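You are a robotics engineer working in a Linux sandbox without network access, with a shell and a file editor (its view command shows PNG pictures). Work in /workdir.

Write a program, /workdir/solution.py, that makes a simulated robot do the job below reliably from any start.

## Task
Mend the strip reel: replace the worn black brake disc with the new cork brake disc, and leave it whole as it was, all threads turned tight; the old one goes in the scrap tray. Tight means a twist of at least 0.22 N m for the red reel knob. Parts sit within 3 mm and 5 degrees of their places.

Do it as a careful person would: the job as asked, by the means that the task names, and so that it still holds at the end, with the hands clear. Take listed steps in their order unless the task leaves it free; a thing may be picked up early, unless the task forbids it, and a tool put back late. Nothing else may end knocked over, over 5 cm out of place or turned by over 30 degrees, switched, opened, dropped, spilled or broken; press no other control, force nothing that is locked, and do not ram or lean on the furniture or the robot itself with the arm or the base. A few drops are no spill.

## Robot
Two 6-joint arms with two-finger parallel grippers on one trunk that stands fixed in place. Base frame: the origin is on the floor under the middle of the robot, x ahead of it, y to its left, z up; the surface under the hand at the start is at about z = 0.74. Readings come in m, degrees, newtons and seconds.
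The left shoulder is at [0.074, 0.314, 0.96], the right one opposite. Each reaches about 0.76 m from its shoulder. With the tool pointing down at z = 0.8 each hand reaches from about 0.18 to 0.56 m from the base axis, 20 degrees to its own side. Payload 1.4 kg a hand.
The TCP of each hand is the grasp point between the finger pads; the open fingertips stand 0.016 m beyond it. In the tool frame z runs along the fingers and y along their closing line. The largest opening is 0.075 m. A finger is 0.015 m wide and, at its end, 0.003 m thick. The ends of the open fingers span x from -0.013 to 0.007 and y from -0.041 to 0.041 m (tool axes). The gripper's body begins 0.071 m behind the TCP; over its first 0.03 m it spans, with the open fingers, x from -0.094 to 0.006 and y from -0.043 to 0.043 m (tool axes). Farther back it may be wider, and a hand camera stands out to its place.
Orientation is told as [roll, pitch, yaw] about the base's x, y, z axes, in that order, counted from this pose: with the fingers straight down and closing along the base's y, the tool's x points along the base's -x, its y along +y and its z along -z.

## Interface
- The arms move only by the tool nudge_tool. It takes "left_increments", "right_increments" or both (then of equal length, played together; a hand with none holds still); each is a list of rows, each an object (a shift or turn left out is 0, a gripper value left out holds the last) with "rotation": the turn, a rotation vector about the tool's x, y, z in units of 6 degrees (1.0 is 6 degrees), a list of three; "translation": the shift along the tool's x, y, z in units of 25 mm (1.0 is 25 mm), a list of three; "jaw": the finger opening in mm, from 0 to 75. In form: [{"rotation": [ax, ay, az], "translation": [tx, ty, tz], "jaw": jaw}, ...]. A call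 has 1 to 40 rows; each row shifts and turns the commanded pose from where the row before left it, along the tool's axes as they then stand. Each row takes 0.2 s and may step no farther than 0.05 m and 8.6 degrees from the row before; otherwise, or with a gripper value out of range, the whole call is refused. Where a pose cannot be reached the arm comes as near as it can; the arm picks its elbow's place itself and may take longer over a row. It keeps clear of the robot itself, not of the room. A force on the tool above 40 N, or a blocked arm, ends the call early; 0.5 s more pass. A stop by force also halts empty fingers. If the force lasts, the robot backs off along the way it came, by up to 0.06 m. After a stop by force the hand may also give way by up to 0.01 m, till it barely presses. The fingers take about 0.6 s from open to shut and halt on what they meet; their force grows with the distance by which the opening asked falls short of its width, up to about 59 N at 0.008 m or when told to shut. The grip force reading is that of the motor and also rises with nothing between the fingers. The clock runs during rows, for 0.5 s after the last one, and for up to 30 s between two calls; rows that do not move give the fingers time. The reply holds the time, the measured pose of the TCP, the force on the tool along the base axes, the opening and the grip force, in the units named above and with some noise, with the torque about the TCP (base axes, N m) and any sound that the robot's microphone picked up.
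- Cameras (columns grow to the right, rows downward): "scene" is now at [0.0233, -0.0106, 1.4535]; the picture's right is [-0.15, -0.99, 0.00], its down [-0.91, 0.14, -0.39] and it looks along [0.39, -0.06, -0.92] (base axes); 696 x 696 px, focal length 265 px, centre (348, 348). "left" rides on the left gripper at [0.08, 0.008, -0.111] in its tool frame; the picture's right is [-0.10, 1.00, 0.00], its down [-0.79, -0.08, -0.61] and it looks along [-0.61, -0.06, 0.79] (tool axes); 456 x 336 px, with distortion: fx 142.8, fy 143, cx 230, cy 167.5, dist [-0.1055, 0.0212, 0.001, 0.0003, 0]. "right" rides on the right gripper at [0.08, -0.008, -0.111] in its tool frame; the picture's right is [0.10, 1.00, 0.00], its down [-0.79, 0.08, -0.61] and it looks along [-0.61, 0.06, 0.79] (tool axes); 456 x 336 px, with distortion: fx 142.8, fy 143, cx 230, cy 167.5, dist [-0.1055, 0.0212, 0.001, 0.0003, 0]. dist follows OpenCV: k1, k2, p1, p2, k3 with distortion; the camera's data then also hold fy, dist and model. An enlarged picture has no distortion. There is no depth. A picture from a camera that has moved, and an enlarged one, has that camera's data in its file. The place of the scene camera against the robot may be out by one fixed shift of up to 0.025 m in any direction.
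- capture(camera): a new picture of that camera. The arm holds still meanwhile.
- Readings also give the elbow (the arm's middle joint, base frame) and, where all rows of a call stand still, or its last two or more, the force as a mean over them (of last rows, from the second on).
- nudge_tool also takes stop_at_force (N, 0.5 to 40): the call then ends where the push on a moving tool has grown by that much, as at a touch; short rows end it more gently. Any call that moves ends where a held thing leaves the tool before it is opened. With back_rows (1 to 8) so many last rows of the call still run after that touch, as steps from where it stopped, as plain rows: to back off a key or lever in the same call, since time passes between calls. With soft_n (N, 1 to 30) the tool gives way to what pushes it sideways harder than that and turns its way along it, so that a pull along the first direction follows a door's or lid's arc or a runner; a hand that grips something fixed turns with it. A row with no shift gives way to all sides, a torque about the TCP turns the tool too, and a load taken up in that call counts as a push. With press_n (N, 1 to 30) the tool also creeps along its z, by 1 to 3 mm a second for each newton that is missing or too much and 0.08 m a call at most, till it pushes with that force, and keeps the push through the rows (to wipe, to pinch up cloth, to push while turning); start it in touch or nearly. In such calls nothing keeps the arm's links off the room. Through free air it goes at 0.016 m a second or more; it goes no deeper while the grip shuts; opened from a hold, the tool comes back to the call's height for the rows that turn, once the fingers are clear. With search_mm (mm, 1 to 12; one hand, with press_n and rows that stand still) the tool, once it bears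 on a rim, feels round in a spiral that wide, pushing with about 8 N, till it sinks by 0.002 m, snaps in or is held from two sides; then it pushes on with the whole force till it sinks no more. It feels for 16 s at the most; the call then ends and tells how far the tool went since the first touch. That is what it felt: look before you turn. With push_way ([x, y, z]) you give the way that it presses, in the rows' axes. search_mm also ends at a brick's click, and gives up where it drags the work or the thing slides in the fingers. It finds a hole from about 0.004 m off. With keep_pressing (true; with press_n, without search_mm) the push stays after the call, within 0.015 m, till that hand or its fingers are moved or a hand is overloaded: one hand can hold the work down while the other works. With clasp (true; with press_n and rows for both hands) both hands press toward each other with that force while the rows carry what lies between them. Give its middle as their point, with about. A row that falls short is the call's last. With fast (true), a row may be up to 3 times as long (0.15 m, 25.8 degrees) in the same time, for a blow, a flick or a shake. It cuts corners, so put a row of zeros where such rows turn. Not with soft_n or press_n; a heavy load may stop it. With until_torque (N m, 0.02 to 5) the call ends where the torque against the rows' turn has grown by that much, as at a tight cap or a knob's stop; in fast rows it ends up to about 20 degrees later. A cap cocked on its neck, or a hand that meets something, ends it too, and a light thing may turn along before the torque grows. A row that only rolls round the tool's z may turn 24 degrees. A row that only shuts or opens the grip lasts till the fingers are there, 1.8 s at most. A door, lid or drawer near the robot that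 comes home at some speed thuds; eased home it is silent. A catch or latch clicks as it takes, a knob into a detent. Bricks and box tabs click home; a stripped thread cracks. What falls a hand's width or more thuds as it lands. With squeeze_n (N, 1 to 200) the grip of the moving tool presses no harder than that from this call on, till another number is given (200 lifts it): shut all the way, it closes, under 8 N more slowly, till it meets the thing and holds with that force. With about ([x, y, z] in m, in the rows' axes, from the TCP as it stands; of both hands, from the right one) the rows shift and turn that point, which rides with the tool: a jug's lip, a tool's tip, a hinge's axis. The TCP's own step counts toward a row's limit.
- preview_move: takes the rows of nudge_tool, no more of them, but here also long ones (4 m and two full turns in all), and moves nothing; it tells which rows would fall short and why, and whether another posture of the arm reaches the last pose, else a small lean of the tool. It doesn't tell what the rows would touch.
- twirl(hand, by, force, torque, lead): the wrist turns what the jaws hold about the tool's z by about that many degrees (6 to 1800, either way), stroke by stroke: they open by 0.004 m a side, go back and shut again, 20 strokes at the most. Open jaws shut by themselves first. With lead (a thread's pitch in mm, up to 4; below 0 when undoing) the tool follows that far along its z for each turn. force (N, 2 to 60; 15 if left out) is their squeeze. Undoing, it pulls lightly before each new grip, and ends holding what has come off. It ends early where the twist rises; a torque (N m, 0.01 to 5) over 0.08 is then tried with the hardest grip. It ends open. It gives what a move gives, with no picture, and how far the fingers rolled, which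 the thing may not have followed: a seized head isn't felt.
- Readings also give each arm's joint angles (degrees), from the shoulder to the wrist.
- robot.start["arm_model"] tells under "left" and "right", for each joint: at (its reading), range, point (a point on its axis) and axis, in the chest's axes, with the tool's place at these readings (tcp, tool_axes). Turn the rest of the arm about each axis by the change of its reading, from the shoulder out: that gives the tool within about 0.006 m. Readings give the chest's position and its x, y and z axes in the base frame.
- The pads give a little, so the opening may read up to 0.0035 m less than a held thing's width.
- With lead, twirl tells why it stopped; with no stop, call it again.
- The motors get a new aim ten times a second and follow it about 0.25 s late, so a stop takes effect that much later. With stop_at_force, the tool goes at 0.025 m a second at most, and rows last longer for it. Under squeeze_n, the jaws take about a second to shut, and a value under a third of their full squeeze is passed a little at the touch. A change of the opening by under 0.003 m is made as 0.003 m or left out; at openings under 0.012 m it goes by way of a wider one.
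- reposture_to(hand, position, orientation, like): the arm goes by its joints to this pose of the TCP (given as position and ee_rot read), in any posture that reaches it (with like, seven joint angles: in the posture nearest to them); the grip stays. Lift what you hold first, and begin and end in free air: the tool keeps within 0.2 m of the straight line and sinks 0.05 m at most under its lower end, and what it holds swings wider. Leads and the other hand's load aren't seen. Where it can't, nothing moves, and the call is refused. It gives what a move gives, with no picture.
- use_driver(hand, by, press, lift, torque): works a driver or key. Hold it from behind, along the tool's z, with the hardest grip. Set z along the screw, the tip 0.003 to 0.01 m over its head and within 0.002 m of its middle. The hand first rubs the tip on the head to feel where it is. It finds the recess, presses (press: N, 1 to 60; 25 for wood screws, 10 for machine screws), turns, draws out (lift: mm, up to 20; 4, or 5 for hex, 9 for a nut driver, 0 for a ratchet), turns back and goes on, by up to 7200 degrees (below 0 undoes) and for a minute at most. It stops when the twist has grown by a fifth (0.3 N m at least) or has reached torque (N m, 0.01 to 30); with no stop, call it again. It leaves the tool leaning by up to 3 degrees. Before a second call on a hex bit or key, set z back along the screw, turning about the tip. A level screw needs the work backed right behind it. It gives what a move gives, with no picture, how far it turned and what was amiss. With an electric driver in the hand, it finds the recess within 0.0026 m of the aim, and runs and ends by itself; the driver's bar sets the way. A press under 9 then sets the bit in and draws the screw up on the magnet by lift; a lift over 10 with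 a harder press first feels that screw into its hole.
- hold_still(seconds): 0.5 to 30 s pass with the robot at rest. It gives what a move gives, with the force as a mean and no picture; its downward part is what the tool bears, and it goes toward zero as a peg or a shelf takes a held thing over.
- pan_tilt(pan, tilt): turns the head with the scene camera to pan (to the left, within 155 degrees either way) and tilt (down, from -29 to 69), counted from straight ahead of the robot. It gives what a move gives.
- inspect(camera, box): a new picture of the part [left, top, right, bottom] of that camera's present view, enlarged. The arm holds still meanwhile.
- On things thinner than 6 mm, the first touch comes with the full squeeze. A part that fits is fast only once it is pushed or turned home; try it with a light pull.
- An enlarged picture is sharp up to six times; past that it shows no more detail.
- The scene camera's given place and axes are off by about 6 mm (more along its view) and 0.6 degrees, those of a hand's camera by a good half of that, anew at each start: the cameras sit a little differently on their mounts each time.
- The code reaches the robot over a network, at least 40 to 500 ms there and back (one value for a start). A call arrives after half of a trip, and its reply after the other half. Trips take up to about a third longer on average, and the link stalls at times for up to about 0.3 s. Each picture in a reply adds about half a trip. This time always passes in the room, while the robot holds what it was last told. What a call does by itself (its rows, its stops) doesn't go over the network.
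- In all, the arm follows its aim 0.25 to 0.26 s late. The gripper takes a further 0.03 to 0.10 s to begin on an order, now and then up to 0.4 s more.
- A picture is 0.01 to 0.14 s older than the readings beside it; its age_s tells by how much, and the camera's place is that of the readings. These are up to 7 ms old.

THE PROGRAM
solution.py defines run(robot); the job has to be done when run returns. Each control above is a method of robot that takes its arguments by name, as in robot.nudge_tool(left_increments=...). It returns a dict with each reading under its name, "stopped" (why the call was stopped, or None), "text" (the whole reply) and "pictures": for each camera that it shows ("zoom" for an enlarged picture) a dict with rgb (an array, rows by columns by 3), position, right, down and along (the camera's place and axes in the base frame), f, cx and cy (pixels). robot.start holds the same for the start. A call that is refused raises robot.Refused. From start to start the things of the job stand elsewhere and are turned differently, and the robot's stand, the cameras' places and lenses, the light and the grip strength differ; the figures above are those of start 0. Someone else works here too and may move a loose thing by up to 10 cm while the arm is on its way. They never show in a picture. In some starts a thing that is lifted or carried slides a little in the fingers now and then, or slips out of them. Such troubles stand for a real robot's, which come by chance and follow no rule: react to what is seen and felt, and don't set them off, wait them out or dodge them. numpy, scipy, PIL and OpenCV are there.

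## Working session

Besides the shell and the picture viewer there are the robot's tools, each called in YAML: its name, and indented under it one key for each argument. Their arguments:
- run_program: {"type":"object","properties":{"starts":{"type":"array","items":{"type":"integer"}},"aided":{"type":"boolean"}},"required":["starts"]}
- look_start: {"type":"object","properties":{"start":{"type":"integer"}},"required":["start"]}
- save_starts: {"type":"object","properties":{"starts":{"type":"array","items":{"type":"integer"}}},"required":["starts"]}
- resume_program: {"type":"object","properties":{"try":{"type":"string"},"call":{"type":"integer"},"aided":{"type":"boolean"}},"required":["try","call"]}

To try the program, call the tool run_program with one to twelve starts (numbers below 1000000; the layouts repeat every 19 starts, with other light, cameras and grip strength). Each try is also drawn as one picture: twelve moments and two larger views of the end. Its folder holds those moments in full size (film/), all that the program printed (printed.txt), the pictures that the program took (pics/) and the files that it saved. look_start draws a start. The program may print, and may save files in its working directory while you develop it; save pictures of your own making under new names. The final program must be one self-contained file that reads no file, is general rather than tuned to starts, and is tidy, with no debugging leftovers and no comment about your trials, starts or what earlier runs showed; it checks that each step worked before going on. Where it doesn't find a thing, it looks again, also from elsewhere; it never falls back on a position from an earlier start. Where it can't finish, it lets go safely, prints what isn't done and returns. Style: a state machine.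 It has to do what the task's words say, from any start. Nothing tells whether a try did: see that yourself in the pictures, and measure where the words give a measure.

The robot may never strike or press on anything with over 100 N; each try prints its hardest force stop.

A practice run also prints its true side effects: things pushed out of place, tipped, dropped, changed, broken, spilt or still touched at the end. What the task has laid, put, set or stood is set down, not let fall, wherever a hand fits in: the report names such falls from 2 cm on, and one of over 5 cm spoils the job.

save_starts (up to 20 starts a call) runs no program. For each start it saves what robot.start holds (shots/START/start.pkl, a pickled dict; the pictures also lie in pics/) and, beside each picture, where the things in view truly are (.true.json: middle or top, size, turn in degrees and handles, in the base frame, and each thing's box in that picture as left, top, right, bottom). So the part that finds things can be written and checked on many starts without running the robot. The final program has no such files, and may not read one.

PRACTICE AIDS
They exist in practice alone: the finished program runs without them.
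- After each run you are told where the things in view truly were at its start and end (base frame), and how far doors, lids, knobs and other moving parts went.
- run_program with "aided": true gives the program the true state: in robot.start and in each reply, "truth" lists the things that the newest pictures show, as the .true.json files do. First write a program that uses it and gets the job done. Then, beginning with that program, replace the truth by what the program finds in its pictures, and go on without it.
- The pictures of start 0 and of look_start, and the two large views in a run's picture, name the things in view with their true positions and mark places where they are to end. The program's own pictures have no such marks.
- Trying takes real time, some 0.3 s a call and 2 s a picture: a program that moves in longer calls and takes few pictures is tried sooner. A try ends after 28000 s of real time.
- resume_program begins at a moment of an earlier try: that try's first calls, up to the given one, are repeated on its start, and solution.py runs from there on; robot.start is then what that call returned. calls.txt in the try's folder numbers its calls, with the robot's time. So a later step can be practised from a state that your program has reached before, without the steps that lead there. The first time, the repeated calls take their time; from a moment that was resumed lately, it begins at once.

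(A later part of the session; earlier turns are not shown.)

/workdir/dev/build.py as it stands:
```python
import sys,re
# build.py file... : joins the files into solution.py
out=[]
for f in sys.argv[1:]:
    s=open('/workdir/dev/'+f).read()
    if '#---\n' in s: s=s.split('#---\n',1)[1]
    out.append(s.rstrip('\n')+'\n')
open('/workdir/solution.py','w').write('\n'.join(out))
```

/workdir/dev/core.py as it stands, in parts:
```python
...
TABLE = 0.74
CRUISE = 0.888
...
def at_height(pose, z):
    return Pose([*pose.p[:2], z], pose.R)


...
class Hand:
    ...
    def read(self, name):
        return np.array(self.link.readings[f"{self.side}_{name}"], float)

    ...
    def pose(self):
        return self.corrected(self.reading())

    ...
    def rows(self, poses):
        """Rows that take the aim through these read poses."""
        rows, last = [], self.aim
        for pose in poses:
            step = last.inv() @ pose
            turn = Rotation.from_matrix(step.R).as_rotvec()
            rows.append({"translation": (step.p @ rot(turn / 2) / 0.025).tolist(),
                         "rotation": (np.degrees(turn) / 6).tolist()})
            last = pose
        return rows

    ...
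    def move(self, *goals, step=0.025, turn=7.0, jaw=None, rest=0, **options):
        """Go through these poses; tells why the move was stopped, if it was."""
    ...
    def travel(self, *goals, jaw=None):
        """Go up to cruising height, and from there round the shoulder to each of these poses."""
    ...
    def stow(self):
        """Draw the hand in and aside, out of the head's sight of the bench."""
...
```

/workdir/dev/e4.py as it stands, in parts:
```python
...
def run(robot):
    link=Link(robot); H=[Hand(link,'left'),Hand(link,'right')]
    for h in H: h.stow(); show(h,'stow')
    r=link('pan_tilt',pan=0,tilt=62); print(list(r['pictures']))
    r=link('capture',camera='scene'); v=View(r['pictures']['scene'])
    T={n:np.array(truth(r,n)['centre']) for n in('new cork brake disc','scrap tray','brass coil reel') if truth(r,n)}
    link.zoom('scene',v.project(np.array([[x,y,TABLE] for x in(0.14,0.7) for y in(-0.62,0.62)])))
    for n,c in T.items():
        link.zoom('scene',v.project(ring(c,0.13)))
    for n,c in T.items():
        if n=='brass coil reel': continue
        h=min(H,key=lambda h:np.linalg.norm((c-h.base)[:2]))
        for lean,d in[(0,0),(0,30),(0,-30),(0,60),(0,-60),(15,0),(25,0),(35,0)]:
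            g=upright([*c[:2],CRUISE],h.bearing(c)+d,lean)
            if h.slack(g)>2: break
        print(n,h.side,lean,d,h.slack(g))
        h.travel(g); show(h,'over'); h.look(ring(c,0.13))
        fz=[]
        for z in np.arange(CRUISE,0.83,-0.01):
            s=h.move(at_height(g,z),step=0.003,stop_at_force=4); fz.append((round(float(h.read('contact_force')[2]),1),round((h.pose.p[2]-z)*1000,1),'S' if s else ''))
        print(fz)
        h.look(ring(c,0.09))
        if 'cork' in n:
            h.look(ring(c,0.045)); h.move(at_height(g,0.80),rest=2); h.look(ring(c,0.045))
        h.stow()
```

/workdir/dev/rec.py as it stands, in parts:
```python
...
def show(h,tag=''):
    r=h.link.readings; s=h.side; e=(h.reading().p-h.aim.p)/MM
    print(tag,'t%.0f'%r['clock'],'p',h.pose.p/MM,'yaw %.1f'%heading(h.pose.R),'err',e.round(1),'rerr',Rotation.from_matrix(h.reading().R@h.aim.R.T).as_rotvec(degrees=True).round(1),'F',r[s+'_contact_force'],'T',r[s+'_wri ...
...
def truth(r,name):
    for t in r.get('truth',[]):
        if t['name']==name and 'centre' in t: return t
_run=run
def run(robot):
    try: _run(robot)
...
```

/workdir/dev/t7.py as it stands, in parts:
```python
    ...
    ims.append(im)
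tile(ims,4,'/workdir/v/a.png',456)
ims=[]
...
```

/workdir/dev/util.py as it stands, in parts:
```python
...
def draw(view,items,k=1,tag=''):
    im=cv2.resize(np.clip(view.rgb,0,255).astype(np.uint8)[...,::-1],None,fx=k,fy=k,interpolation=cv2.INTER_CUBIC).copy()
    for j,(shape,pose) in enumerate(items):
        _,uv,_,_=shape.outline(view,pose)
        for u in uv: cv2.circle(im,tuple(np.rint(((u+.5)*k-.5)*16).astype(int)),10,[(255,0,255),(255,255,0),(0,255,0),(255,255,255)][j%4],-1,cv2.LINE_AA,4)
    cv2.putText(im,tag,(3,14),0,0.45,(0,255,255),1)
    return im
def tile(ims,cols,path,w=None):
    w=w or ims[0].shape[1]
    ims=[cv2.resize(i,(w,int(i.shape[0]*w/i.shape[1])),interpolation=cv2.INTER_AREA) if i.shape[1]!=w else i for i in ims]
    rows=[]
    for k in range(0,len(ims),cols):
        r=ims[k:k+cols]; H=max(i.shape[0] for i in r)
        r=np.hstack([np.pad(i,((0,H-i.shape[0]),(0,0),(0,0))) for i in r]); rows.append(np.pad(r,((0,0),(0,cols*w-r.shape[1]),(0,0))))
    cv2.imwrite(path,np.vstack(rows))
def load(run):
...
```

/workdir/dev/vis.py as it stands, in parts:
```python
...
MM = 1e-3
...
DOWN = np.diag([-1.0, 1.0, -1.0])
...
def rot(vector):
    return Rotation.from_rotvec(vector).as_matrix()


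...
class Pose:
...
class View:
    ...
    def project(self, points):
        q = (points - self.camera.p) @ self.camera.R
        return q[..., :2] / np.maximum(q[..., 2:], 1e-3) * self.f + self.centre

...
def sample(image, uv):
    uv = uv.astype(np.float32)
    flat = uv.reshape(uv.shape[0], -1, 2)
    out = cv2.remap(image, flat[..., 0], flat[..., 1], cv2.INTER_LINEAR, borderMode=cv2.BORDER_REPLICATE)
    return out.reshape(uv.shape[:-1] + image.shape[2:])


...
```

```bash
cd /workdir/dev; python3 - <<'EOF'
s=open('core.py').read()
s=s.replace('''            turn = Rotation.from_matrix(step.R).as_rotvec()
            rows.append({"translation": (step.p @ rot(turn / 2) / 0.025).tolist(),
                         "rotation": (np.degrees(turn) / 6).tolist()})''','''            rows.append({"translation": (step.p / 0.025).tolist(),
                         "rotation": (Rotation.from_matrix(step.R).as_rotvec(degrees=True) / 6).tolist()})''')
open('core.py','w').write(s)
EOF
cat ../runs/007_start18/printed.txt | cut -c1-200; cat > t9b.py <<'EOF'
from util import *
from core import *
def rd(r,s): return Pose(r[s+'_position'],Rotation.from_euler('xyz',r[s+'_ee_rot'],degrees=True).as_matrix()@DOWN)
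log,_=pickle.load(open(f'/workdir/runs/007_start18/log.pkl','rb')); last=None
for c,a,r in log:
    if c=='nudge_tool' and last is not None:
        s='left'; P0=rd(last,s); P1=rd(r,s); out=[]
        for al in(0,.5,None):
            P=P0
            for row in a[s+'_increments']:
                w=np.radians(np.array(row.get('rotation',[0,0,0]))*6); t=np.array(row.get('translation',[0,0,0]))*.025
                P=P@Pose(rot(w*al)@t if al is not None else 0*t,rot(w))
            out.append((P1.p-P.p)/MM)
        rw=a[s+'_increments'][0]
        print(len(a[s+'_increments']),*[o.round(1) for o in out],np.round(rw.get('translation',0),3),np.round(rw.get('rotation',0),3))
    if 'left_position' in r: last=r
EOF
python3 t9b.py | head -40
```

```text
air t29 p [427.46 230.01 888.68] yaw -79.8 err [ 0.5  0.  -1.3] rerr [-0.1  0.2  0.2] F [0.6, 0.8, -0.2] T [0.0, 0.01, 0.03] w 75.0 0.0 
air t40 p [427.24 230.34 888.87] yaw -79.5 err [ 0.3  0.3 -1.1] rerr [0.1 0.3 0.5] F [0.2, -1.0, 0.9] T [-0.02, -0.01, -0.02] w 75.0 0.1 
air t51 p [427.67 231.84 889.81] yaw -79.8 err [ 0.7  1.8 -0.2] rerr [0.  0.2 0.2] F [2.0, -0.4, 0.3] T [-0.01, 0.01, 0.03] w 75.0 0.1 
air t62 p [427.66 232.36 888.89] yaw -79.7 err [ 0.7  2.3 -1.1] rerr [0.1 0.4 0.3] F [1.1, -0.7, 0.1] T [0.03, 0.0, 0.02] w 75.0 0.0 
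air t72 p [428.18 233.15 889.13] yaw -80.0 err [ 1.2  3.1 -0.9] rerr [-0.1  0.2 -0. ] F [1.5, -0.5, -0.3] T [0.0, -0.01, 0.01] w 75.0 0.0 
[{'translation': [-0.016443397409011684, 0.00025068360685276403, -0.01856440085671096], 'rotation': [0.007981558004539086, -0.00983453962965645, -1.1363011489406383]}, {'translation': [-0.016639561583
shut t76 p [426.64 233.27 854.5 ] yaw -79.9 err [-0.4  3.2  0.5] rerr [-0.1  0.4  0.1] F [0.0, 0.0, 1.4] T [-0.02, 0.16, 0.05] w 36.7 41.1 
turned t81 p [427.21 228.28 855.41] yaw 69.5 err [ 0.3 -1.7  1.4] rerr [-1.6  0.5 -0.4] F [-2.7, -3.0, 1.8] T [0.03, -0.25, -0.02] w 36.6 41.0 
open t83 p [427.3  232.96 853.08] yaw 69.7 err [ 0.3  2.9 -0.9] rerr [-0.5  0.3 -0.3] F [0.9, -0.1, -0.3] T [-0.01, 0.01, -0.01] w 49.6 0.0 
back t88 p [428.43 233.48 853.27] yaw -79.8 err [ 1.4  3.4 -0.7] rerr [0.1 0.4 0.2] F [1.3, -0.3, -0.4] T [0.03, -0.01, 0.02] w 49.6 0.0 
shut t90 p [426.53 233.37 852.9 ] yaw -79.9 err [-0.5  3.3 -1.1] rerr [0.  0.3 0.1] F [1.3, -0.2, 0.9] T [-0.02, 0.22, 0.02] w 37.1 46.3 
turned t96 p [427.21 227.98 854.08] yaw 69.3 err [ 0.3 -2.   0.1] rerr [-1.7  0.2 -0.5] F [0.5, -2.8, 0.4] T [-0.09, -0.14, -0.05] w 36.9 46.1 
open t97 p [428.21 234.07 853.46] yaw 69.8 err [ 1.2  4.  -0.5] rerr [-0.3  0.  -0.2] F [1.1, 0.2, -0.7] T [-0.01, -0.01, 0.01] w 50.0 0.0 
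back t102 p [428.64 234.39 853.  ] yaw -79.9 err [ 1.6  4.3 -1. ] rerr [0.1 0.2 0.1] F [1.7, -0.4, 0.5] T [0.0, -0.02, -0.01] w 50.0 0.0 
shut t104 p [426.35 234.58 853.01] yaw -80.2 err [-0.7  4.5 -1. ] rerr [-0.2  0.6 -0.2] F [2.4, -0.5, 0.2] T [-0.03, 0.34, -0.02] w 36.6 31.4 
turned t110 p [427.06 226.96 854.38] yaw 69.3 err [ 0.2 -3.   0.4] rerr [-2.4  0.3 -0.5] F [2.4, -3.1, -0.2] T [-0.16, 0.07, -0.04] w 36.6 32.4 
open t111 p [429.02 234.47 852.94] yaw 69.8 err [ 2.   4.4 -1. ] rerr [-0.3 -0.1 -0.2] F [1.3, 0.5, -0.3] T [0.0, -0.02, 0.01] w 49.5 0.0 
back t117 p [428.65 235.82 853.19] yaw -79.7 err [ 1.6  5.7 -0.8] rerr [0.  0.4 0.3] F [0.3, -1.0, 0.4] T [0.04, 0.0, 0.01] w 49.5 0.1 
with pull t132 p [428.96 236.73 852.71] yaw -79.7 err [ 1.9  6.6 -1.3] rerr [0.1 0.2 0.3] F [1.7, -0.7, 0.1] T [0.0, 0.0, 0.01] w 50.3 0.0 
with pull t148 p [428.66 237.04 852.71] yaw -79.7 err [ 1.6  6.9 -1.3] rerr [0.  0.3 0.3] F [1.5, 0.2, -0.2] T [-0.01, -0.04, 0.01] w 49.8 0.0 
with pull t164 p [429.36 237.54 852.91] yaw -79.7 err [ 2.3  7.4 -1.1] rerr [0.  0.3 0.3] F [-0.9, -0.4, 0.2] T [0.01, 0.01, 0.02] w 50.2 0.0 
3 [ 0.5  0.  -2.5] [ 0.5  0.  -2.5] [ 0.4 -0.2 57.5] [ 0.   0.  -0.8] [0. 0. 0.]
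9 [ 0.9 -1.4  1.4] [ 0.9 -1.4  1.4] [  67.9 -151.4   -1.1] [-0.38 -0.86  0.01] [0. 0. 0.]
5 [-0.5  1.8  1. ] [-0.5  1.8  1.8] [49.8  8.   1.5] [-0.67  0.08 -0.01] [ 0.06  0.33 -0.01]
12 [ 0.  -0.1 -1.6] [ 0.1 -1.4 -1.6] [-22.6  -1.   -8. ] [ 0.09 -0.01  0.03] [-0.02  0.    1.1 ]
21 [-0.2 -0.  -0.2] [-0.2 -0.3 -0.2] [5.1 0.3 0.8] [-0.01 -0.   -0.02] [ 0.   -0.01 -1.15]
11 [0.2 0.3 1.4] [0.4 0.1 1.4] [-2.7 -2.1 -1.1] [ 0.02 -0.    0.01] [-0.   -0.01  1.12]
12 [-0.  -0.3 -1.7] [-0.2 -0.5 -1.7] [-3.8  2.5 -2.6] [ 0.02  0.   -0.01] [-0.02  0.01  1.11]
22 [0.2 0.5 0.2] [0.1 0.1 0.2] [ 6.5 -0.9  0.4] [-0.02  0.   -0.02] [ 0.01 -0.01 -1.14]
22 [-0.4 -0.2  0. ] [-0.5 -0.6  0. ] [-6.7  1.2 -0.2] [ 0.01  0.   -0.02] [-0.01  0.    1.14]
22 [ 0.3  1.1 -0.4] [ 0.2  0.7 -0.4] [ 6.6 -0.3 -0.2] [-0.02  0.   -0.02] [ 0.01 -0.01 -1.14]
22 [0.1 0.4 1.3] [0.  0.  1.3] [-6.2  1.8  1.1] [ 0.01  0.   -0.02] [-0.01  0.    1.14]
22 [ 0.1 -0.1 -0.8] [ 0.  -0.5 -0.8] [ 6.4 -1.5 -0.6] [-0.02  0.   -0.02] [ 0.01 -0.01 -1.14]
22 [-0.1  0.6 -0.1] [-0.2  0.2 -0.1] [-6.4  2.  -0.3] [ 0.01  0.   -0.02] [-0.01  0.    1.14]
22 [ 0.3  0.5 -0.1] [ 0.2  0.1 -0.1] [ 6.6 -0.9  0.1] [-0.02  0.   -0.02] [ 0.01 -0.01 -1.14]
22 [0.2 0.3 0.3] [ 0.1 -0.1  0.3] [-6.1  1.7  0.1] [ 0.01  0.   -0.02] [-0.01  0.    1.14]
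2 [0.2 0.2 1.7] [0.2 0.2 1.7] [  0.1   0.1 -34.1] [-0.02  0.06  0.71] [-0. -0.  0.]
2 [-1.6  0.  -0.3] [-1.6  0.  -0.3] [-1.6  0.  -0.3] 0 0
22 [ 0.7 -4.9  1. ] [ 0.6 -5.3  1. ] [ 7.  -6.3  1.2] [-0.02  0.   -0.02] [ 0.01 -0.01 -1.14]
2 [ 0.   4.6 -2.3] [ 0.   4.6 -2.3] [ 0.   4.6 -2.3] 0 0
22 [1.1 0.5 0.1] [1.  0.1 0.2] [-5.2  1.9 -0.1] [ 0.01  0.   -0.02] [-0.01  0.    1.14]
2 [-1.9 -0.1 -0.4] [-1.9 -0.1 -0.4] [-1.9 -0.1 -0.4] 0 0
22 [ 0.8 -5.3  1.3] [ 0.7 -5.7  1.3] [ 7.1 -6.7  1.5] [-0.02  0.   -0.02] [ 0.01 -0.01 -1.14]
2 [ 0.9  6.  -0.6] [ 0.9  6.  -0.6] [ 0.9  6.  -0.6] 0 0
22 [ 0.4  0.3 -0.5] [ 0.3 -0.1 -0.5] [-5.9  1.7 -0.8] [ 0.01  0.   -0.02] [-0.01  0.    1.14]
2 [-2.3  0.2  0. ] [-2.3  0.2  0. ] [-2.3  0.2  0. ] 0 0
22 [ 0.9 -7.5  1.5] [ 0.8 -7.9  1.5] [ 7.2 -8.9  1.7] [-0.02  0.   -0.02] [ 0.01 -0.01 -1.14]
2 [ 1.8  7.4 -1.4] [ 1.8  7.4 -1.4] [ 1.8  7.4 -1.4] 0 0
22 [-0.4  1.3  0.2] [-0.5  0.9  0.2] [-6.7  2.7 -0.1] [ 0.01  0.   -0.02] [-0.01  0.    1.14]
2 [-2.2 -0.3 -0.1] [-2.2 -0.3 -0.1] [-2.2 -0.3 -0.1] 0 0
22 [ 0.5 -9.3  1.2] [ 0.4 -9.7  1.2] [  6.8 -10.7   1.4] [-0.02  0.   -0.02] [ 0.01 -0.01 -1.14]
3 [-0.4 -0.2 -3.3] [-0.4 -0.2 -3.3] [-0.4  0.   0.7] [ 0.01  0.01 -0.16] [-0.  0. -0.]
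3 [2.2 9.2 2.6] [2.2 9.2 2.6] [ 2.2  9.  -1.4] [-0.01 -0.01  0.16] [ 0. -0.  0.]
22 [ 0.2  1.5 -0.8] [ 0.1  1.1 -0.8] [-6.1  2.9 -1.1] [ 0.01  0.   -0.02] [-0.01  0.    1.14]
2 [-2.8 -0.4  0.3] [-2.8 -0.4  0.3] [-2.8 -0.4  0.3] 0 0
22 [  0.6 -10.6   1.6] [  0.5 -11.    1.6] [  6.9 -12.    1.8] [-0.02  0.   -0.02] [ 0.01 -0.01 -1.14]
3 [-0.1 -0.1 -3.1] [-0.1 -0.1 -3.1] [0.  0.1 0.9] [ 0.01  0.01 -0.16] [-0.  0. -0.]
3 [ 2.  10.2  1.9] [ 2.  10.2  1.9] [ 1.9 10.  -2.1] [-0.01 -0.01  0.16] [ 0. -0.  0.]
22 [-0.   1.2 -0.7] [-0.1  0.8 -0.6] [-6.3  2.6 -0.9] [ 0.01  0.   -0.02] [-0.01  0.    1.14]
2 [-2.3  0.2 -0.3] [-2.3  0.2 -0.3] [-2.3  0.2 -0.3] 0 0
22 [  0.5 -11.6   2.5] [  0.4 -12.    2.5] [  6.8 -13.    2.7] [-0.02  0.   -0.02] [ 0.01 -0.01 -1.14]
```

```bash
cd /workdir/dev; cat > t9c.py <<'EOF'
from util import *
from core import *
def rd(r,s): return Pose(r[s+'_position'],Rotation.from_euler('xyz',r[s+'_ee_rot'],degrees=True).as_matrix()@DOWN)
def cum(run,dec,dead=0,verbose=False):
    log,_=pickle.load(open(f'/workdir/runs/{run}/log.pkl','rb')); P={}; E=[]
    for c,a,r in log:
        if c=='nudge_tool':
            s='left' if 'left_increments' in a else 'right'
            if s not in P or r['stopped']: P[s]=rd(r,s); continue
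            for row in a[s+'_increments']:
                w=np.radians(np.round(row.get('rotation',[0,0,0]),dec)*6); t=np.round(row.get('translation',[0,0,0]),dec)*.025
                P[s]=P[s]@Pose(t,rot(w))
            Q=rd(r,s)
            if r[s+'_grip_force']<5: E.append(np.r_[(Q.p-P[s].p)/MM,Rotation.from_matrix(Q.R@P[s].R.T).as_rotvec(degrees=True)])
    return np.array(E)
for run in ['007_start18','008_start22','008_start24','008_start26']:
    for dec in(2,3,9):
        E=cum(run,dec); print(run,dec,E.std(0),E[-1])
EOF
python3 t9c.py; grep -m3 nudge ../runs/007_start18/calls.txt | cut -c1-600
```

```text
007_start18 2 [1.16 4.85 0.87 0.23 0.15 0.44] [ 5.23 15.6  -3.62 -0.49  0.38  0.11]
007_start18 3 [0.75 2.39 0.63 0.19 0.15 0.22] [ 3.44  7.34 -2.29 -0.18  0.4   0.31]
007_start18 9 [0.61 2.45 0.63 0.19 0.14 0.22] [ 3.    7.53 -2.18 -0.16  0.38  0.39]
008_start22 2 [1.12 0.95 1.31 0.08 0.11 0.28] [-1.74 -1.64  1.58 -0.03  0.16 -0.1 ]
008_start22 3 [0.54 0.9  0.85 0.1  0.11 0.13] [-2.24 -0.8   0.87 -0.07  0.12 -0.33]
008_start22 9 [0.61 0.9  0.85 0.09 0.1  0.12] [-1.97 -0.85  0.91 -0.1   0.09 -0.26]
008_start24 2 [2.11 1.08 0.71 0.17 0.15 0.51] [-4.01  1.94  1.15  0.03  0.06 -1.52]
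008_start24 3 [0.47 0.35 0.65 0.06 0.08 0.07] [-0.76  0.81  0.47 -0.01 -0.05  0.08]
008_start24 9 [0.46 0.35 0.63 0.06 0.08 0.07] [-0.95  0.82  0.67 -0.02 -0.03  0.05]
008_start26 2 [0.62 0.54 1.15 0.05 0.13 0.24] [ 0.25 -0.14  0.72 -0.04 -0.14  0.6 ]
008_start26 3 [1.05 0.55 1.04 0.02 0.05 0.12] [-0.65 -0.22  1.02 -0.07 -0.15  0.46]
008_start26 9 [0.96 0.54 1.04 0.02 0.05 0.12] [-0.55 -0.15  1.05 -0.08 -0.16  0.42]
1 2.4 s nudge_tool
3 4.5 s nudge_tool
4 7.3 s nudge_tool
```

```bash
cd /workdir/dev; python3 - <<'EOF'
s=open('rec.py').read()
s=s.replace("""        if t['name']==name and 'centre' in t: return t""","""        if t['name']==name and 'centre' in t: return t
    for t in r.get('truth',[]):
        if t['name']==name and 'top' in t: return dict(t,centre=t['top'])""")
open('rec.py','w').write(s)
s=open('e4.py').read()
s=s.replace("for h in H: h.stow(); show(h,'stow')","for h in H: h.stow()").replace("; print(list(r['pictures']))","").replace("        print(fz)\n","").replace("h.travel(g); show(h,'over');","h.travel(g); print((h.pose.p-g.p)/MM);")
s=s.replace("""        fz=[]
        for z in np.arange(CRUISE,0.83,-0.01):
            s=h.move(at_height(g,z),step=0.003,stop_at_force=4); fz.append((round(float(h.read('contact_force')[2]),1),round((h.pose.p[2]-z)*1000,1),'S' if s else ''))
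""","""        print(h.move(at_height(g,0.835),step=0.003,stop_at_force=4))
""")
open('e4.py','w').write(s)
EOF
python3 build.py vis.py core.py e4.py rec.py
cat > t10.py <<'EOF'
from util import *
from core import *
ims=[]
for run in sys.argv[1:]:
    log,V=load(run); v=V[0]
    x,y=np.meshgrid(np.arange(0.72,0.05,-0.002),np.arange(0.66,-0.66,-0.002),indexing='ij')
    im=sample(v.rgb,v.project(np.dstack([x,y,0*x+TABLE])))[...,::-1].astype(np.uint8).copy()
    for s in(1,-1):
        cv2.circle(im,(int((0.66-0.3*s)/.002),int((0.72-.06)/.002)),int(.45/.002),(255,255,255),1)
    cv2.putText(im,run,(3,14),0,0.5,(0,0,255),1); ims.append(im)
tile(ims,3,'/workdir/v/a.png',600)
EOF
python3 t10.py $(cd ../runs; ls -d 008*)
```

```text
(no output)
```

run_program:
  starts: [29,30,31,32,33,34,35,36,37]
  aided: true

```text
start 29: the program ran to its end; ended at 48 s after 21 calls; force stops 0; side effects: none; picture: runs/009_start29/film.png
truly, at the start (base frame, m): new cork brake disc middle [0.502, -0.178, 0.745], turned 60.0 degrees; brass coil reel middle [0.477, 0.18, 0.799], turned -90.0 degrees; black star keeper middle [0.477, 0.18, 0.806], turned -90.0 degrees; yellow brake spring middle [0.477, 0.18, 0.828], turned -90.0 degrees; red reel knob middle [0.477, 0.18, 0.848], turned -90.0 degrees; scrap tray top [0.469, -0.007, 0.744], turned 2.0 degrees; scrap tray middle [0.469, -0.007, 0.752], turned 2.0 degrees
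truly, at the end (base frame, m): new cork brake disc middle [0.502, -0.178, 0.745], turned 60.0 degrees; brass coil reel middle [0.477, 0.18, 0.799], turned -90.0 degrees; black star keeper middle [0.477, 0.18, 0.806], turned -90.0 degrees; yellow brake spring middle [0.477, 0.18, 0.828], turned -90.0 degrees; red reel knob middle [0.477, 0.18, 0.848], turned -90.0 degrees; scrap tray top [0.469, -0.007, 0.744], turned 2.0 degrees; white plug middle [0.301, -0.492, 0.747], turned 0.0 degrees; yellow plug middle [0.385, -0.492, 0.747], turned 0.0 degrees
new cork brake disc right 0 30 4.08750187412484
[ 0.7 -1.  -1. ]
None
scrap tray right 15 0 12.816023882277463
[ 2.2 -0.8  1.8]
None

start 30: the program ran to its end; ended at 55 s after 21 calls; force stops 0; side effects: none; picture: runs/009_start30/film.png
truly, at the start (base frame, m): new cork brake disc middle [0.419, 0.047, 0.745], turned -13.0 degrees; brass coil reel middle [0.477, 0.18, 0.799], turned -90.0 degrees; black star keeper middle [0.477, 0.18, 0.806], turned -90.0 degrees; red reel knob middle [0.477, 0.18, 0.848], turned -90.0 degrees; scrap tray top [0.381, -0.142, 0.744], turned 31.0 degrees; scrap tray middle [0.381, -0.142, 0.752], turned 31.0 degrees
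truly, at the end (base frame, m): new cork brake disc middle [0.419, 0.047, 0.745], turned -13.0 degrees; brass coil reel middle [0.477, 0.18, 0.799], turned -90.0 degrees; black star keeper middle [0.477, 0.18, 0.806], turned -90.0 degrees; red reel knob middle [0.477, 0.18, 0.848], turned -90.0 degrees; scrap tray top [0.381, -0.142, 0.744], turned 31.0 degrees; white plug middle [0.301, -0.492, 0.747], turned 0.0 degrees; yellow plug middle [0.385, -0.492, 0.747], turned 0.0 degrees
new cork brake disc left 0 0 9.573953224644868
[-0.2 -2.3  1.3]
None
scrap tray right 0 0 25.05516110296422
[-1.5 -1.2  0.2]
None

start 31: the program ran to its end; ended at 57 s after 21 calls; force stops 0; side effects: none; picture: runs/009_start31/film.png
truly, at the start (base frame, m): new cork brake disc middle [0.423, 0.061, 0.745], turned 81.0 degrees; brass coil reel middle [0.377, 0.18, 0.799], turned -90.0 degrees; black star keeper middle [0.377, 0.18, 0.806], turned -90.0 degrees; red reel knob middle [0.377, 0.18, 0.848], turned -90.0 degrees; scrap tray top [0.266, 0.038, 0.744], turned -80.0 degrees; yellow plug middle [0.285, -0.492, 0.747], turned 1.0 degrees; strip reel leaflet middle [0.62, 0.229, 0.873], turned -98.0 degrees; scrap tray middle [0.266, 0.038, 0.752], turned -80.0 degrees
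truly, at the end (base frame, m): new cork brake disc middle [0.423, 0.061, 0.745], turned 81.0 degrees; brass coil reel middle [0.377, 0.18, 0.799], turned -90.0 degrees; black star keeper middle [0.377, 0.18, 0.806], turned -90.0 degrees; red reel knob middle [0.377, 0.18, 0.848], turned -90.0 degrees; scrap tray top [0.266, 0.038, 0.744], turned -80.0 degrees; white plug middle [0.201, -0.492, 0.747], turned 1.0 degrees; yellow plug middle [0.285, -0.492, 0.747], turned 1.0 degrees
new cork brake disc left 0 0 10.94140173765507
[-0.6  1.9  1.4]
None
scrap tray left 0 0 27.764203395541237
[-0.5  0.5  1. ]
None

start 32: the program ran to its end; ended at 57 s after 21 calls; force stops 0; side effects: none; picture: runs/009_start32/film.png
truly, at the start (base frame, m): new cork brake disc middle [0.269, -0.107, 0.745], turned 46.0 degrees; brass coil reel middle [0.427, 0.08, 0.799], turned -90.0 degrees; black star keeper middle [0.427, 0.08, 0.806], turned -90.0 degrees; red reel knob middle [0.427, 0.08, 0.848], turned -90.0 degrees; scrap tray top [0.463, -0.127, 0.744], turned -146.0 degrees; scrap tray middle [0.463, -0.127, 0.752], turned -146.0 degrees
truly, at the end (base frame, m): new cork brake disc middle [0.278, -0.204, 0.745], turned 59.0 degrees; brass coil reel middle [0.427, 0.08, 0.799], turned -90.0 degrees; black star keeper middle [0.427, 0.08, 0.806], turned -90.0 degrees; red reel knob middle [0.427, 0.08, 0.848], turned -90.0 degrees; scrap tray top [0.463, -0.127, 0.744], turned -146.0 degrees; white plug middle [0.251, -0.592, 0.747], turned 0.0 degrees; yellow plug middle [0.335, -0.592, 0.747], turned 0.0 degrees
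new cork brake disc right 0 0 31.73862494411175
[-0.7  1.9  1.1]
None
scrap tray right 0 0 9.796226512468778
[-2.9  0.   0.9]
None

start 33: the program ran to its end; ended at 42 s after 21 calls; force stops 0; side effects: none; picture: runs/009_start33/film.png
truly, at the start (base frame, m): new cork brake disc middle [0.318, -0.2, 0.745], turned -41.0 degrees; brass coil reel middle [0.477, 0.08, 0.799], turned -90.0 degrees; black star keeper middle [0.477, 0.08, 0.806], turned -90.0 degrees; yellow brake spring middle [0.477, 0.08, 0.828], turned -90.0 degrees; red reel knob middle [0.477, 0.08, 0.848], turned -90.0 degrees; scrap tray top [0.448, -0.202, 0.744], turned -110.0 degrees; scrap tray middle [0.448, -0.202, 0.752], turned -110.0 degrees
truly, at the end (base frame, m): new cork brake disc middle [0.318, -0.2, 0.745], turned -41.0 degrees; brass coil reel middle [0.477, 0.08, 0.799], turned -90.0 degrees; black star keeper middle [0.477, 0.08, 0.806], turned -90.0 degrees; yellow brake spring middle [0.477, 0.08, 0.828], turned -90.0 degrees; red reel knob middle [0.477, 0.08, 0.848], turned -90.0 degrees; scrap tray top [0.448, -0.202, 0.744], turned -110.0 degrees; white plug middle [0.301, -0.592, 0.747], turned 0.0 degrees; yellow plug middle [0.385, -0.592, 0.747], turned 0.0 degrees; scrap tray middle [0.448, -0.202, 0.752], turned -110.0 degrees
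new cork brake disc right 0 0 32.098331007674275
[-1.5  0.1  0.8]
None
scrap tray right 0 0 18.67042628718397
[ 2.1 -0.1  0.5]
None

start 34: the program ran to its end; ended at 51 s after 21 calls; force stops 0; side effects: none; picture: runs/009_start34/film.png
truly, at the start (base frame, m): new cork brake disc middle [0.447, 0.088, 0.745], turned -144.0 degrees; brass coil reel middle [0.477, 0.23, 0.799], turned -90.0 degrees; black star keeper middle [0.477, 0.23, 0.806], turned -90.0 degrees; yellow brake spring middle [0.477, 0.23, 0.828], turned -90.0 degrees; red reel knob middle [0.477, 0.23, 0.848], turned -90.0 degrees; scrap tray top [0.382, -0.145, 0.744], turned -96.0 degrees; scrap tray middle [0.382, -0.145, 0.752], turned -96.0 degrees
truly, at the end (base frame, m): new cork brake disc middle [0.447, 0.088, 0.745], turned -144.0 degrees; brass coil reel middle [0.477, 0.23, 0.799], turned -90.0 degrees; black star keeper middle [0.477, 0.23, 0.806], turned -90.0 degrees; red reel knob middle [0.477, 0.23, 0.848], turned -90.0 degrees; scrap tray top [0.382, -0.145, 0.744], turned -96.0 degrees; white plug middle [0.301, -0.442, 0.747], turned 0.0 degrees; yellow plug middle [0.385, -0.442, 0.747], turned 0.0 degrees
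new cork brake disc left 0 0 8.866120502712619
[-0.4 -1.2  1.5]
None
scrap tray right 0 0 25.110735125738273
[-0.7  0.1  2.4]
None

start 35: the program ran to its end; ended at 50 s after 21 calls; force stops 0; side effects: none; picture: runs/009_start35/film.png
truly, at the start (base frame, m): new cork brake disc middle [0.319, 0.135, 0.745], turned -147.0 degrees; brass coil reel middle [0.477, 0.18, 0.799], turned -90.0 degrees; black star keeper middle [0.477, 0.18, 0.806], turned -90.0 degrees; yellow brake spring middle [0.477, 0.18, 0.828], turned -90.0 degrees; red reel knob middle [0.477, 0.18, 0.848], turned -90.0 degrees; scrap tray top [0.498, -0.01, 0.744], turned 33.0 degrees; yellow plug middle [0.385, -0.492, 0.747], turned 1.0 degrees; white plug middle [0.301, -0.492, 0.747], turned 1.0 degrees; scrap tray middle [0.498, -0.01, 0.752], turned 33.0 degrees
truly, at the end (base frame, m): new cork brake disc middle [0.319, 0.135, 0.745], turned -147.0 degrees; brass coil reel middle [0.477, 0.18, 0.799], turned -90.0 degrees; black star keeper middle [0.477, 0.18, 0.806], turned -90.0 degrees; red reel knob middle [0.477, 0.18, 0.848], turned -90.0 degrees; scrap tray top [0.498, -0.01, 0.744], turned 33.0 degrees; white plug middle [0.301, -0.492, 0.747], turned 1.0 degrees; yellow plug middle [0.385, -0.492, 0.747], turned 1.0 degrees
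new cork brake disc left 0 0 30.11002313787195
[ 0.5  2.2 -1.2]
None
scrap tray right 25 0 19.598391006758007
[-2.3  1.9  1. ]
None

start 36: the program ran to its end; ended at 49 s after 21 calls; force stops 0; side effects: none; picture: runs/009_start36/film.png
truly, at the start (base frame, m): new cork brake disc middle [0.198, -0.147, 0.745], turned 6.0 degrees; brass coil reel middle [0.377, 0.08, 0.799], turned -90.0 degrees; black star keeper middle [0.377, 0.08, 0.806], turned -90.0 degrees; yellow brake spring middle [0.377, 0.08, 0.828], turned -90.0 degrees; red reel knob middle [0.377, 0.08, 0.848], turned -90.0 degrees; scrap tray top [0.408, -0.077, 0.744], turned 124.0 degrees; scrap tray middle [0.408, -0.077, 0.752], turned 124.0 degrees; strip reel leaflet middle [0.651, 0.106, 0.873], turned -106.0 degrees
truly, at the end (base frame, m): new cork brake disc middle [0.198, -0.147, 0.745], turned 6.0 degrees; brass coil reel middle [0.377, 0.08, 0.799], turned -90.0 degrees; black star keeper middle [0.377, 0.08, 0.806], turned -90.0 degrees; red reel knob middle [0.377, 0.08, 0.848], turned -90.0 degrees; scrap tray top [0.408, -0.077, 0.744], turned 124.0 degrees; white plug middle [0.201, -0.592, 0.747], turned 0.0 degrees; yellow plug middle [0.285, -0.592, 0.747], turned 0.0 degrees
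new cork brake disc right 0 0 34.12147631801548
[ 0.4 -2.2  0.8]
None
scrap tray right 0 0 16.188769917866566
[1.7 0.3 1.4]
None

start 37: the program ran to its end; ended at 53 s after 21 calls; force stops 0; side effects: none; picture: runs/009_start37/film.png
truly, at the start (base frame, m): new cork brake disc middle [0.378, -0.027, 0.745], turned 42.0 degrees; brass coil reel middle [0.427, 0.23, 0.799], turned -90.0 degrees; black star keeper middle [0.427, 0.23, 0.806], turned -90.0 degrees; red reel knob middle [0.427, 0.23, 0.848], turned -90.0 degrees; scrap tray top [0.341, 0.108, 0.744], turned 163.0 degrees; yellow plug middle [0.335, -0.442, 0.747], turned 1.0 degrees; white plug middle [0.251, -0.442, 0.747], turned 1.0 degrees; scrap tray middle [0.341, 0.108, 0.752], turned 163.0 degrees
truly, at the end (base frame, m): new cork brake disc middle [0.378, -0.027, 0.745], turned 42.0 degrees; brass coil reel middle [0.427, 0.23, 0.799], turned -90.0 degrees; black star keeper middle [0.427, 0.23, 0.806], turned -90.0 degrees; red reel knob middle [0.427, 0.23, 0.848], turned -90.0 degrees; scrap tray top [0.341, 0.108, 0.744], turned 163.0 degrees; white plug middle [0.251, -0.442, 0.747], turned 1.0 degrees; yellow plug middle [0.335, -0.442, 0.747], turned 1.0 degrees
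new cork brake disc right 0 0 14.913978469540496
[0.2 2.4 0.3]
None
scrap tray left 0 0 27.034519073108427
[-1.5 -0.2  0.6]
None
```

View /workdir/v/a.png

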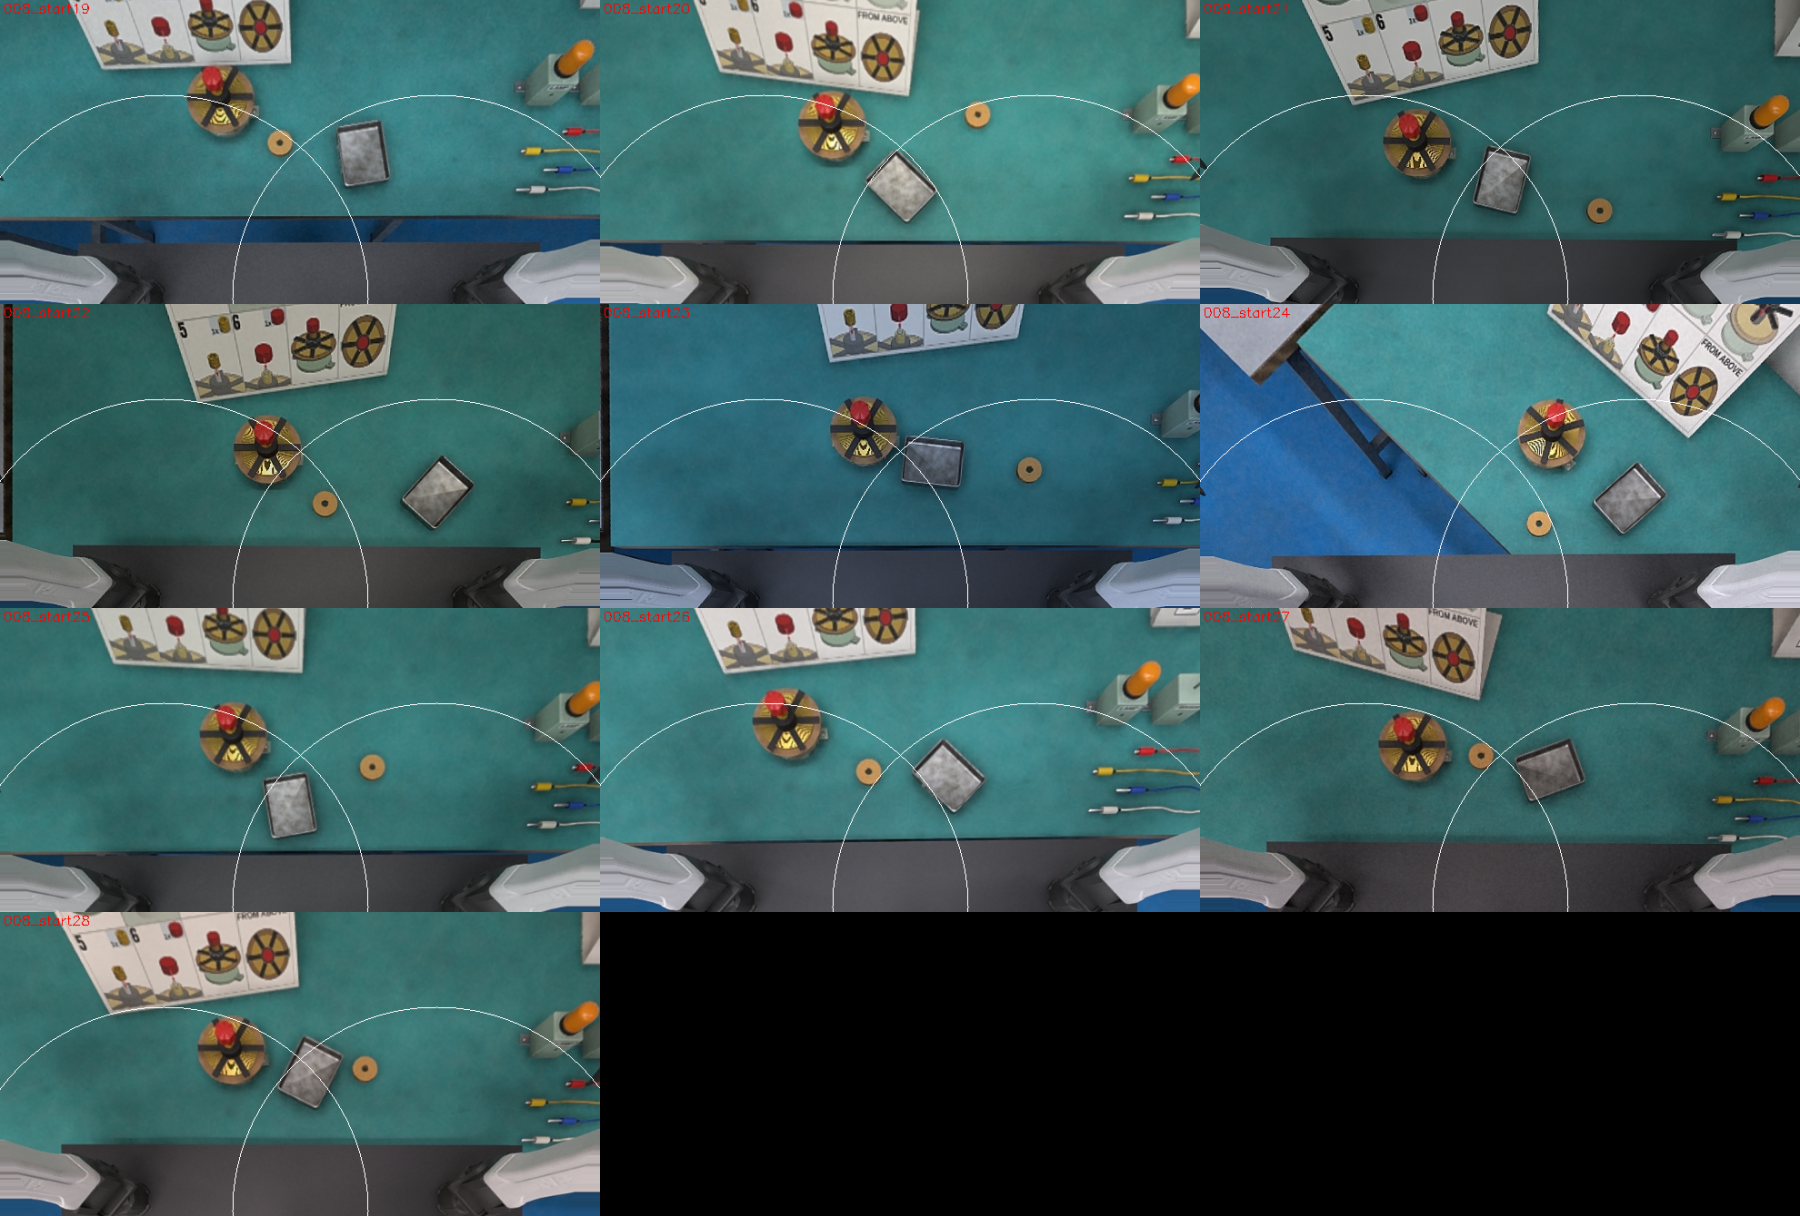

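```bash
cd /workdir/dev; cat > t11.py <<'EOF'
from util import *
from core import *
import os
ims=[]
for run in sorted(os.listdir('../runs')):
    if not run.startswith(('008','009')): continue
    log,V=load(run); line=run
    for v in [V[0]]+[v for v in V if v.name!='scene'][:1]:
        px=v.rgb[v.free>0].reshape(-1,3); m=(px[:,1]>1.35*px[:,0])&(px[:,2]<1.45*px[:,1]); b=np.median(px[m],0)
        line+=' | %s %s r/g %.2f b/g %.2f'%(v.name[:1],b,b[0]/b[1],b[2]/b[1])
    print(line)
    if run in('009_start29','009_start32','009_start35','009_start36'):
        for v in V:
            if v.name!='scene': ims.append(draw(v,[],1,run[4:]))
tile(ims,6,'/workdir/v/a.png',320)
EOF
python3 t11.py
```

```text
008_start19 | s [ 54. 114. 117.] r/g 0.47 b/g 1.03 | l [ 55. 110. 113.] r/g 0.50 b/g 1.03
008_start20 | s [ 62. 125. 121.] r/g 0.50 b/g 0.97 | r [ 66. 143. 144.] r/g 0.46 b/g 1.01
008_start21 | s [42. 91. 90.] r/g 0.46 b/g 0.99 | r [46. 91. 87.] r/g 0.51 b/g 0.96
008_start22 | s [44. 93. 90.] r/g 0.47 b/g 0.97 | r [ 59. 112. 108.] r/g 0.53 b/g 0.96
008_start23 | s [ 41.  96. 110.] r/g 0.43 b/g 1.15 | r [ 45.  93. 102.] r/g 0.48 b/g 1.10
008_start24 | s [ 66. 133. 138.] r/g 0.50 b/g 1.04 | r [ 54. 108. 112.] r/g 0.50 b/g 1.04
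008_start25 | s [ 51. 108. 106.] r/g 0.47 b/g 0.98 | r [ 53. 106. 106.] r/g 0.50 b/g 1.00
008_start26 | s [ 61. 122. 124.] r/g 0.50 b/g 1.02 | l [ 50. 101. 104.] r/g 0.50 b/g 1.03
008_start27 | s [49. 96. 96.] r/g 0.51 b/g 1.00 | l [48. 95. 95.] r/g 0.51 b/g 1.00
008_start28 | s [ 55. 107. 105.] r/g 0.51 b/g 0.98 | r [ 55. 110. 111.] r/g 0.50 b/g 1.01
009_start29 | s [ 49. 103. 104.] r/g 0.48 b/g 1.01 | r [42. 88. 89.] r/g 0.48 b/g 1.01
009_start30 | s [ 58. 117. 119.] r/g 0.50 b/g 1.02 | l [46. 91. 92.] r/g 0.51 b/g 1.01
009_start31 | s [ 60. 127. 133.] r/g 0.47 b/g 1.05 | l [ 61. 123. 127.] r/g 0.50 b/g 1.03
009_start32 | s [ 49. 106. 114.] r/g 0.46 b/g 1.08 | r [46. 91. 93.] r/g 0.51 b/g 1.02
009_start33 | s [ 54. 115. 115.] r/g 0.47 b/g 1.00 | r [ 54. 107. 104.] r/g 0.50 b/g 0.97
009_start34 | s [ 75. 148. 150.] r/g 0.51 b/g 1.01 | l [ 61. 128. 136.] r/g 0.48 b/g 1.06
009_start35 | s [ 59. 119. 124.] r/g 0.50 b/g 1.04 | l [ 53. 106. 109.] r/g 0.50 b/g 1.03
009_start36 | s [ 56. 117. 122.] r/g 0.48 b/g 1.04 | r [ 53. 111. 116.] r/g 0.48 b/g 1.05
009_start37 | s [ 66. 131. 131.] r/g 0.50 b/g 1.00 | r [ 62. 121. 124.] r/g 0.51 b/g 1.02
```

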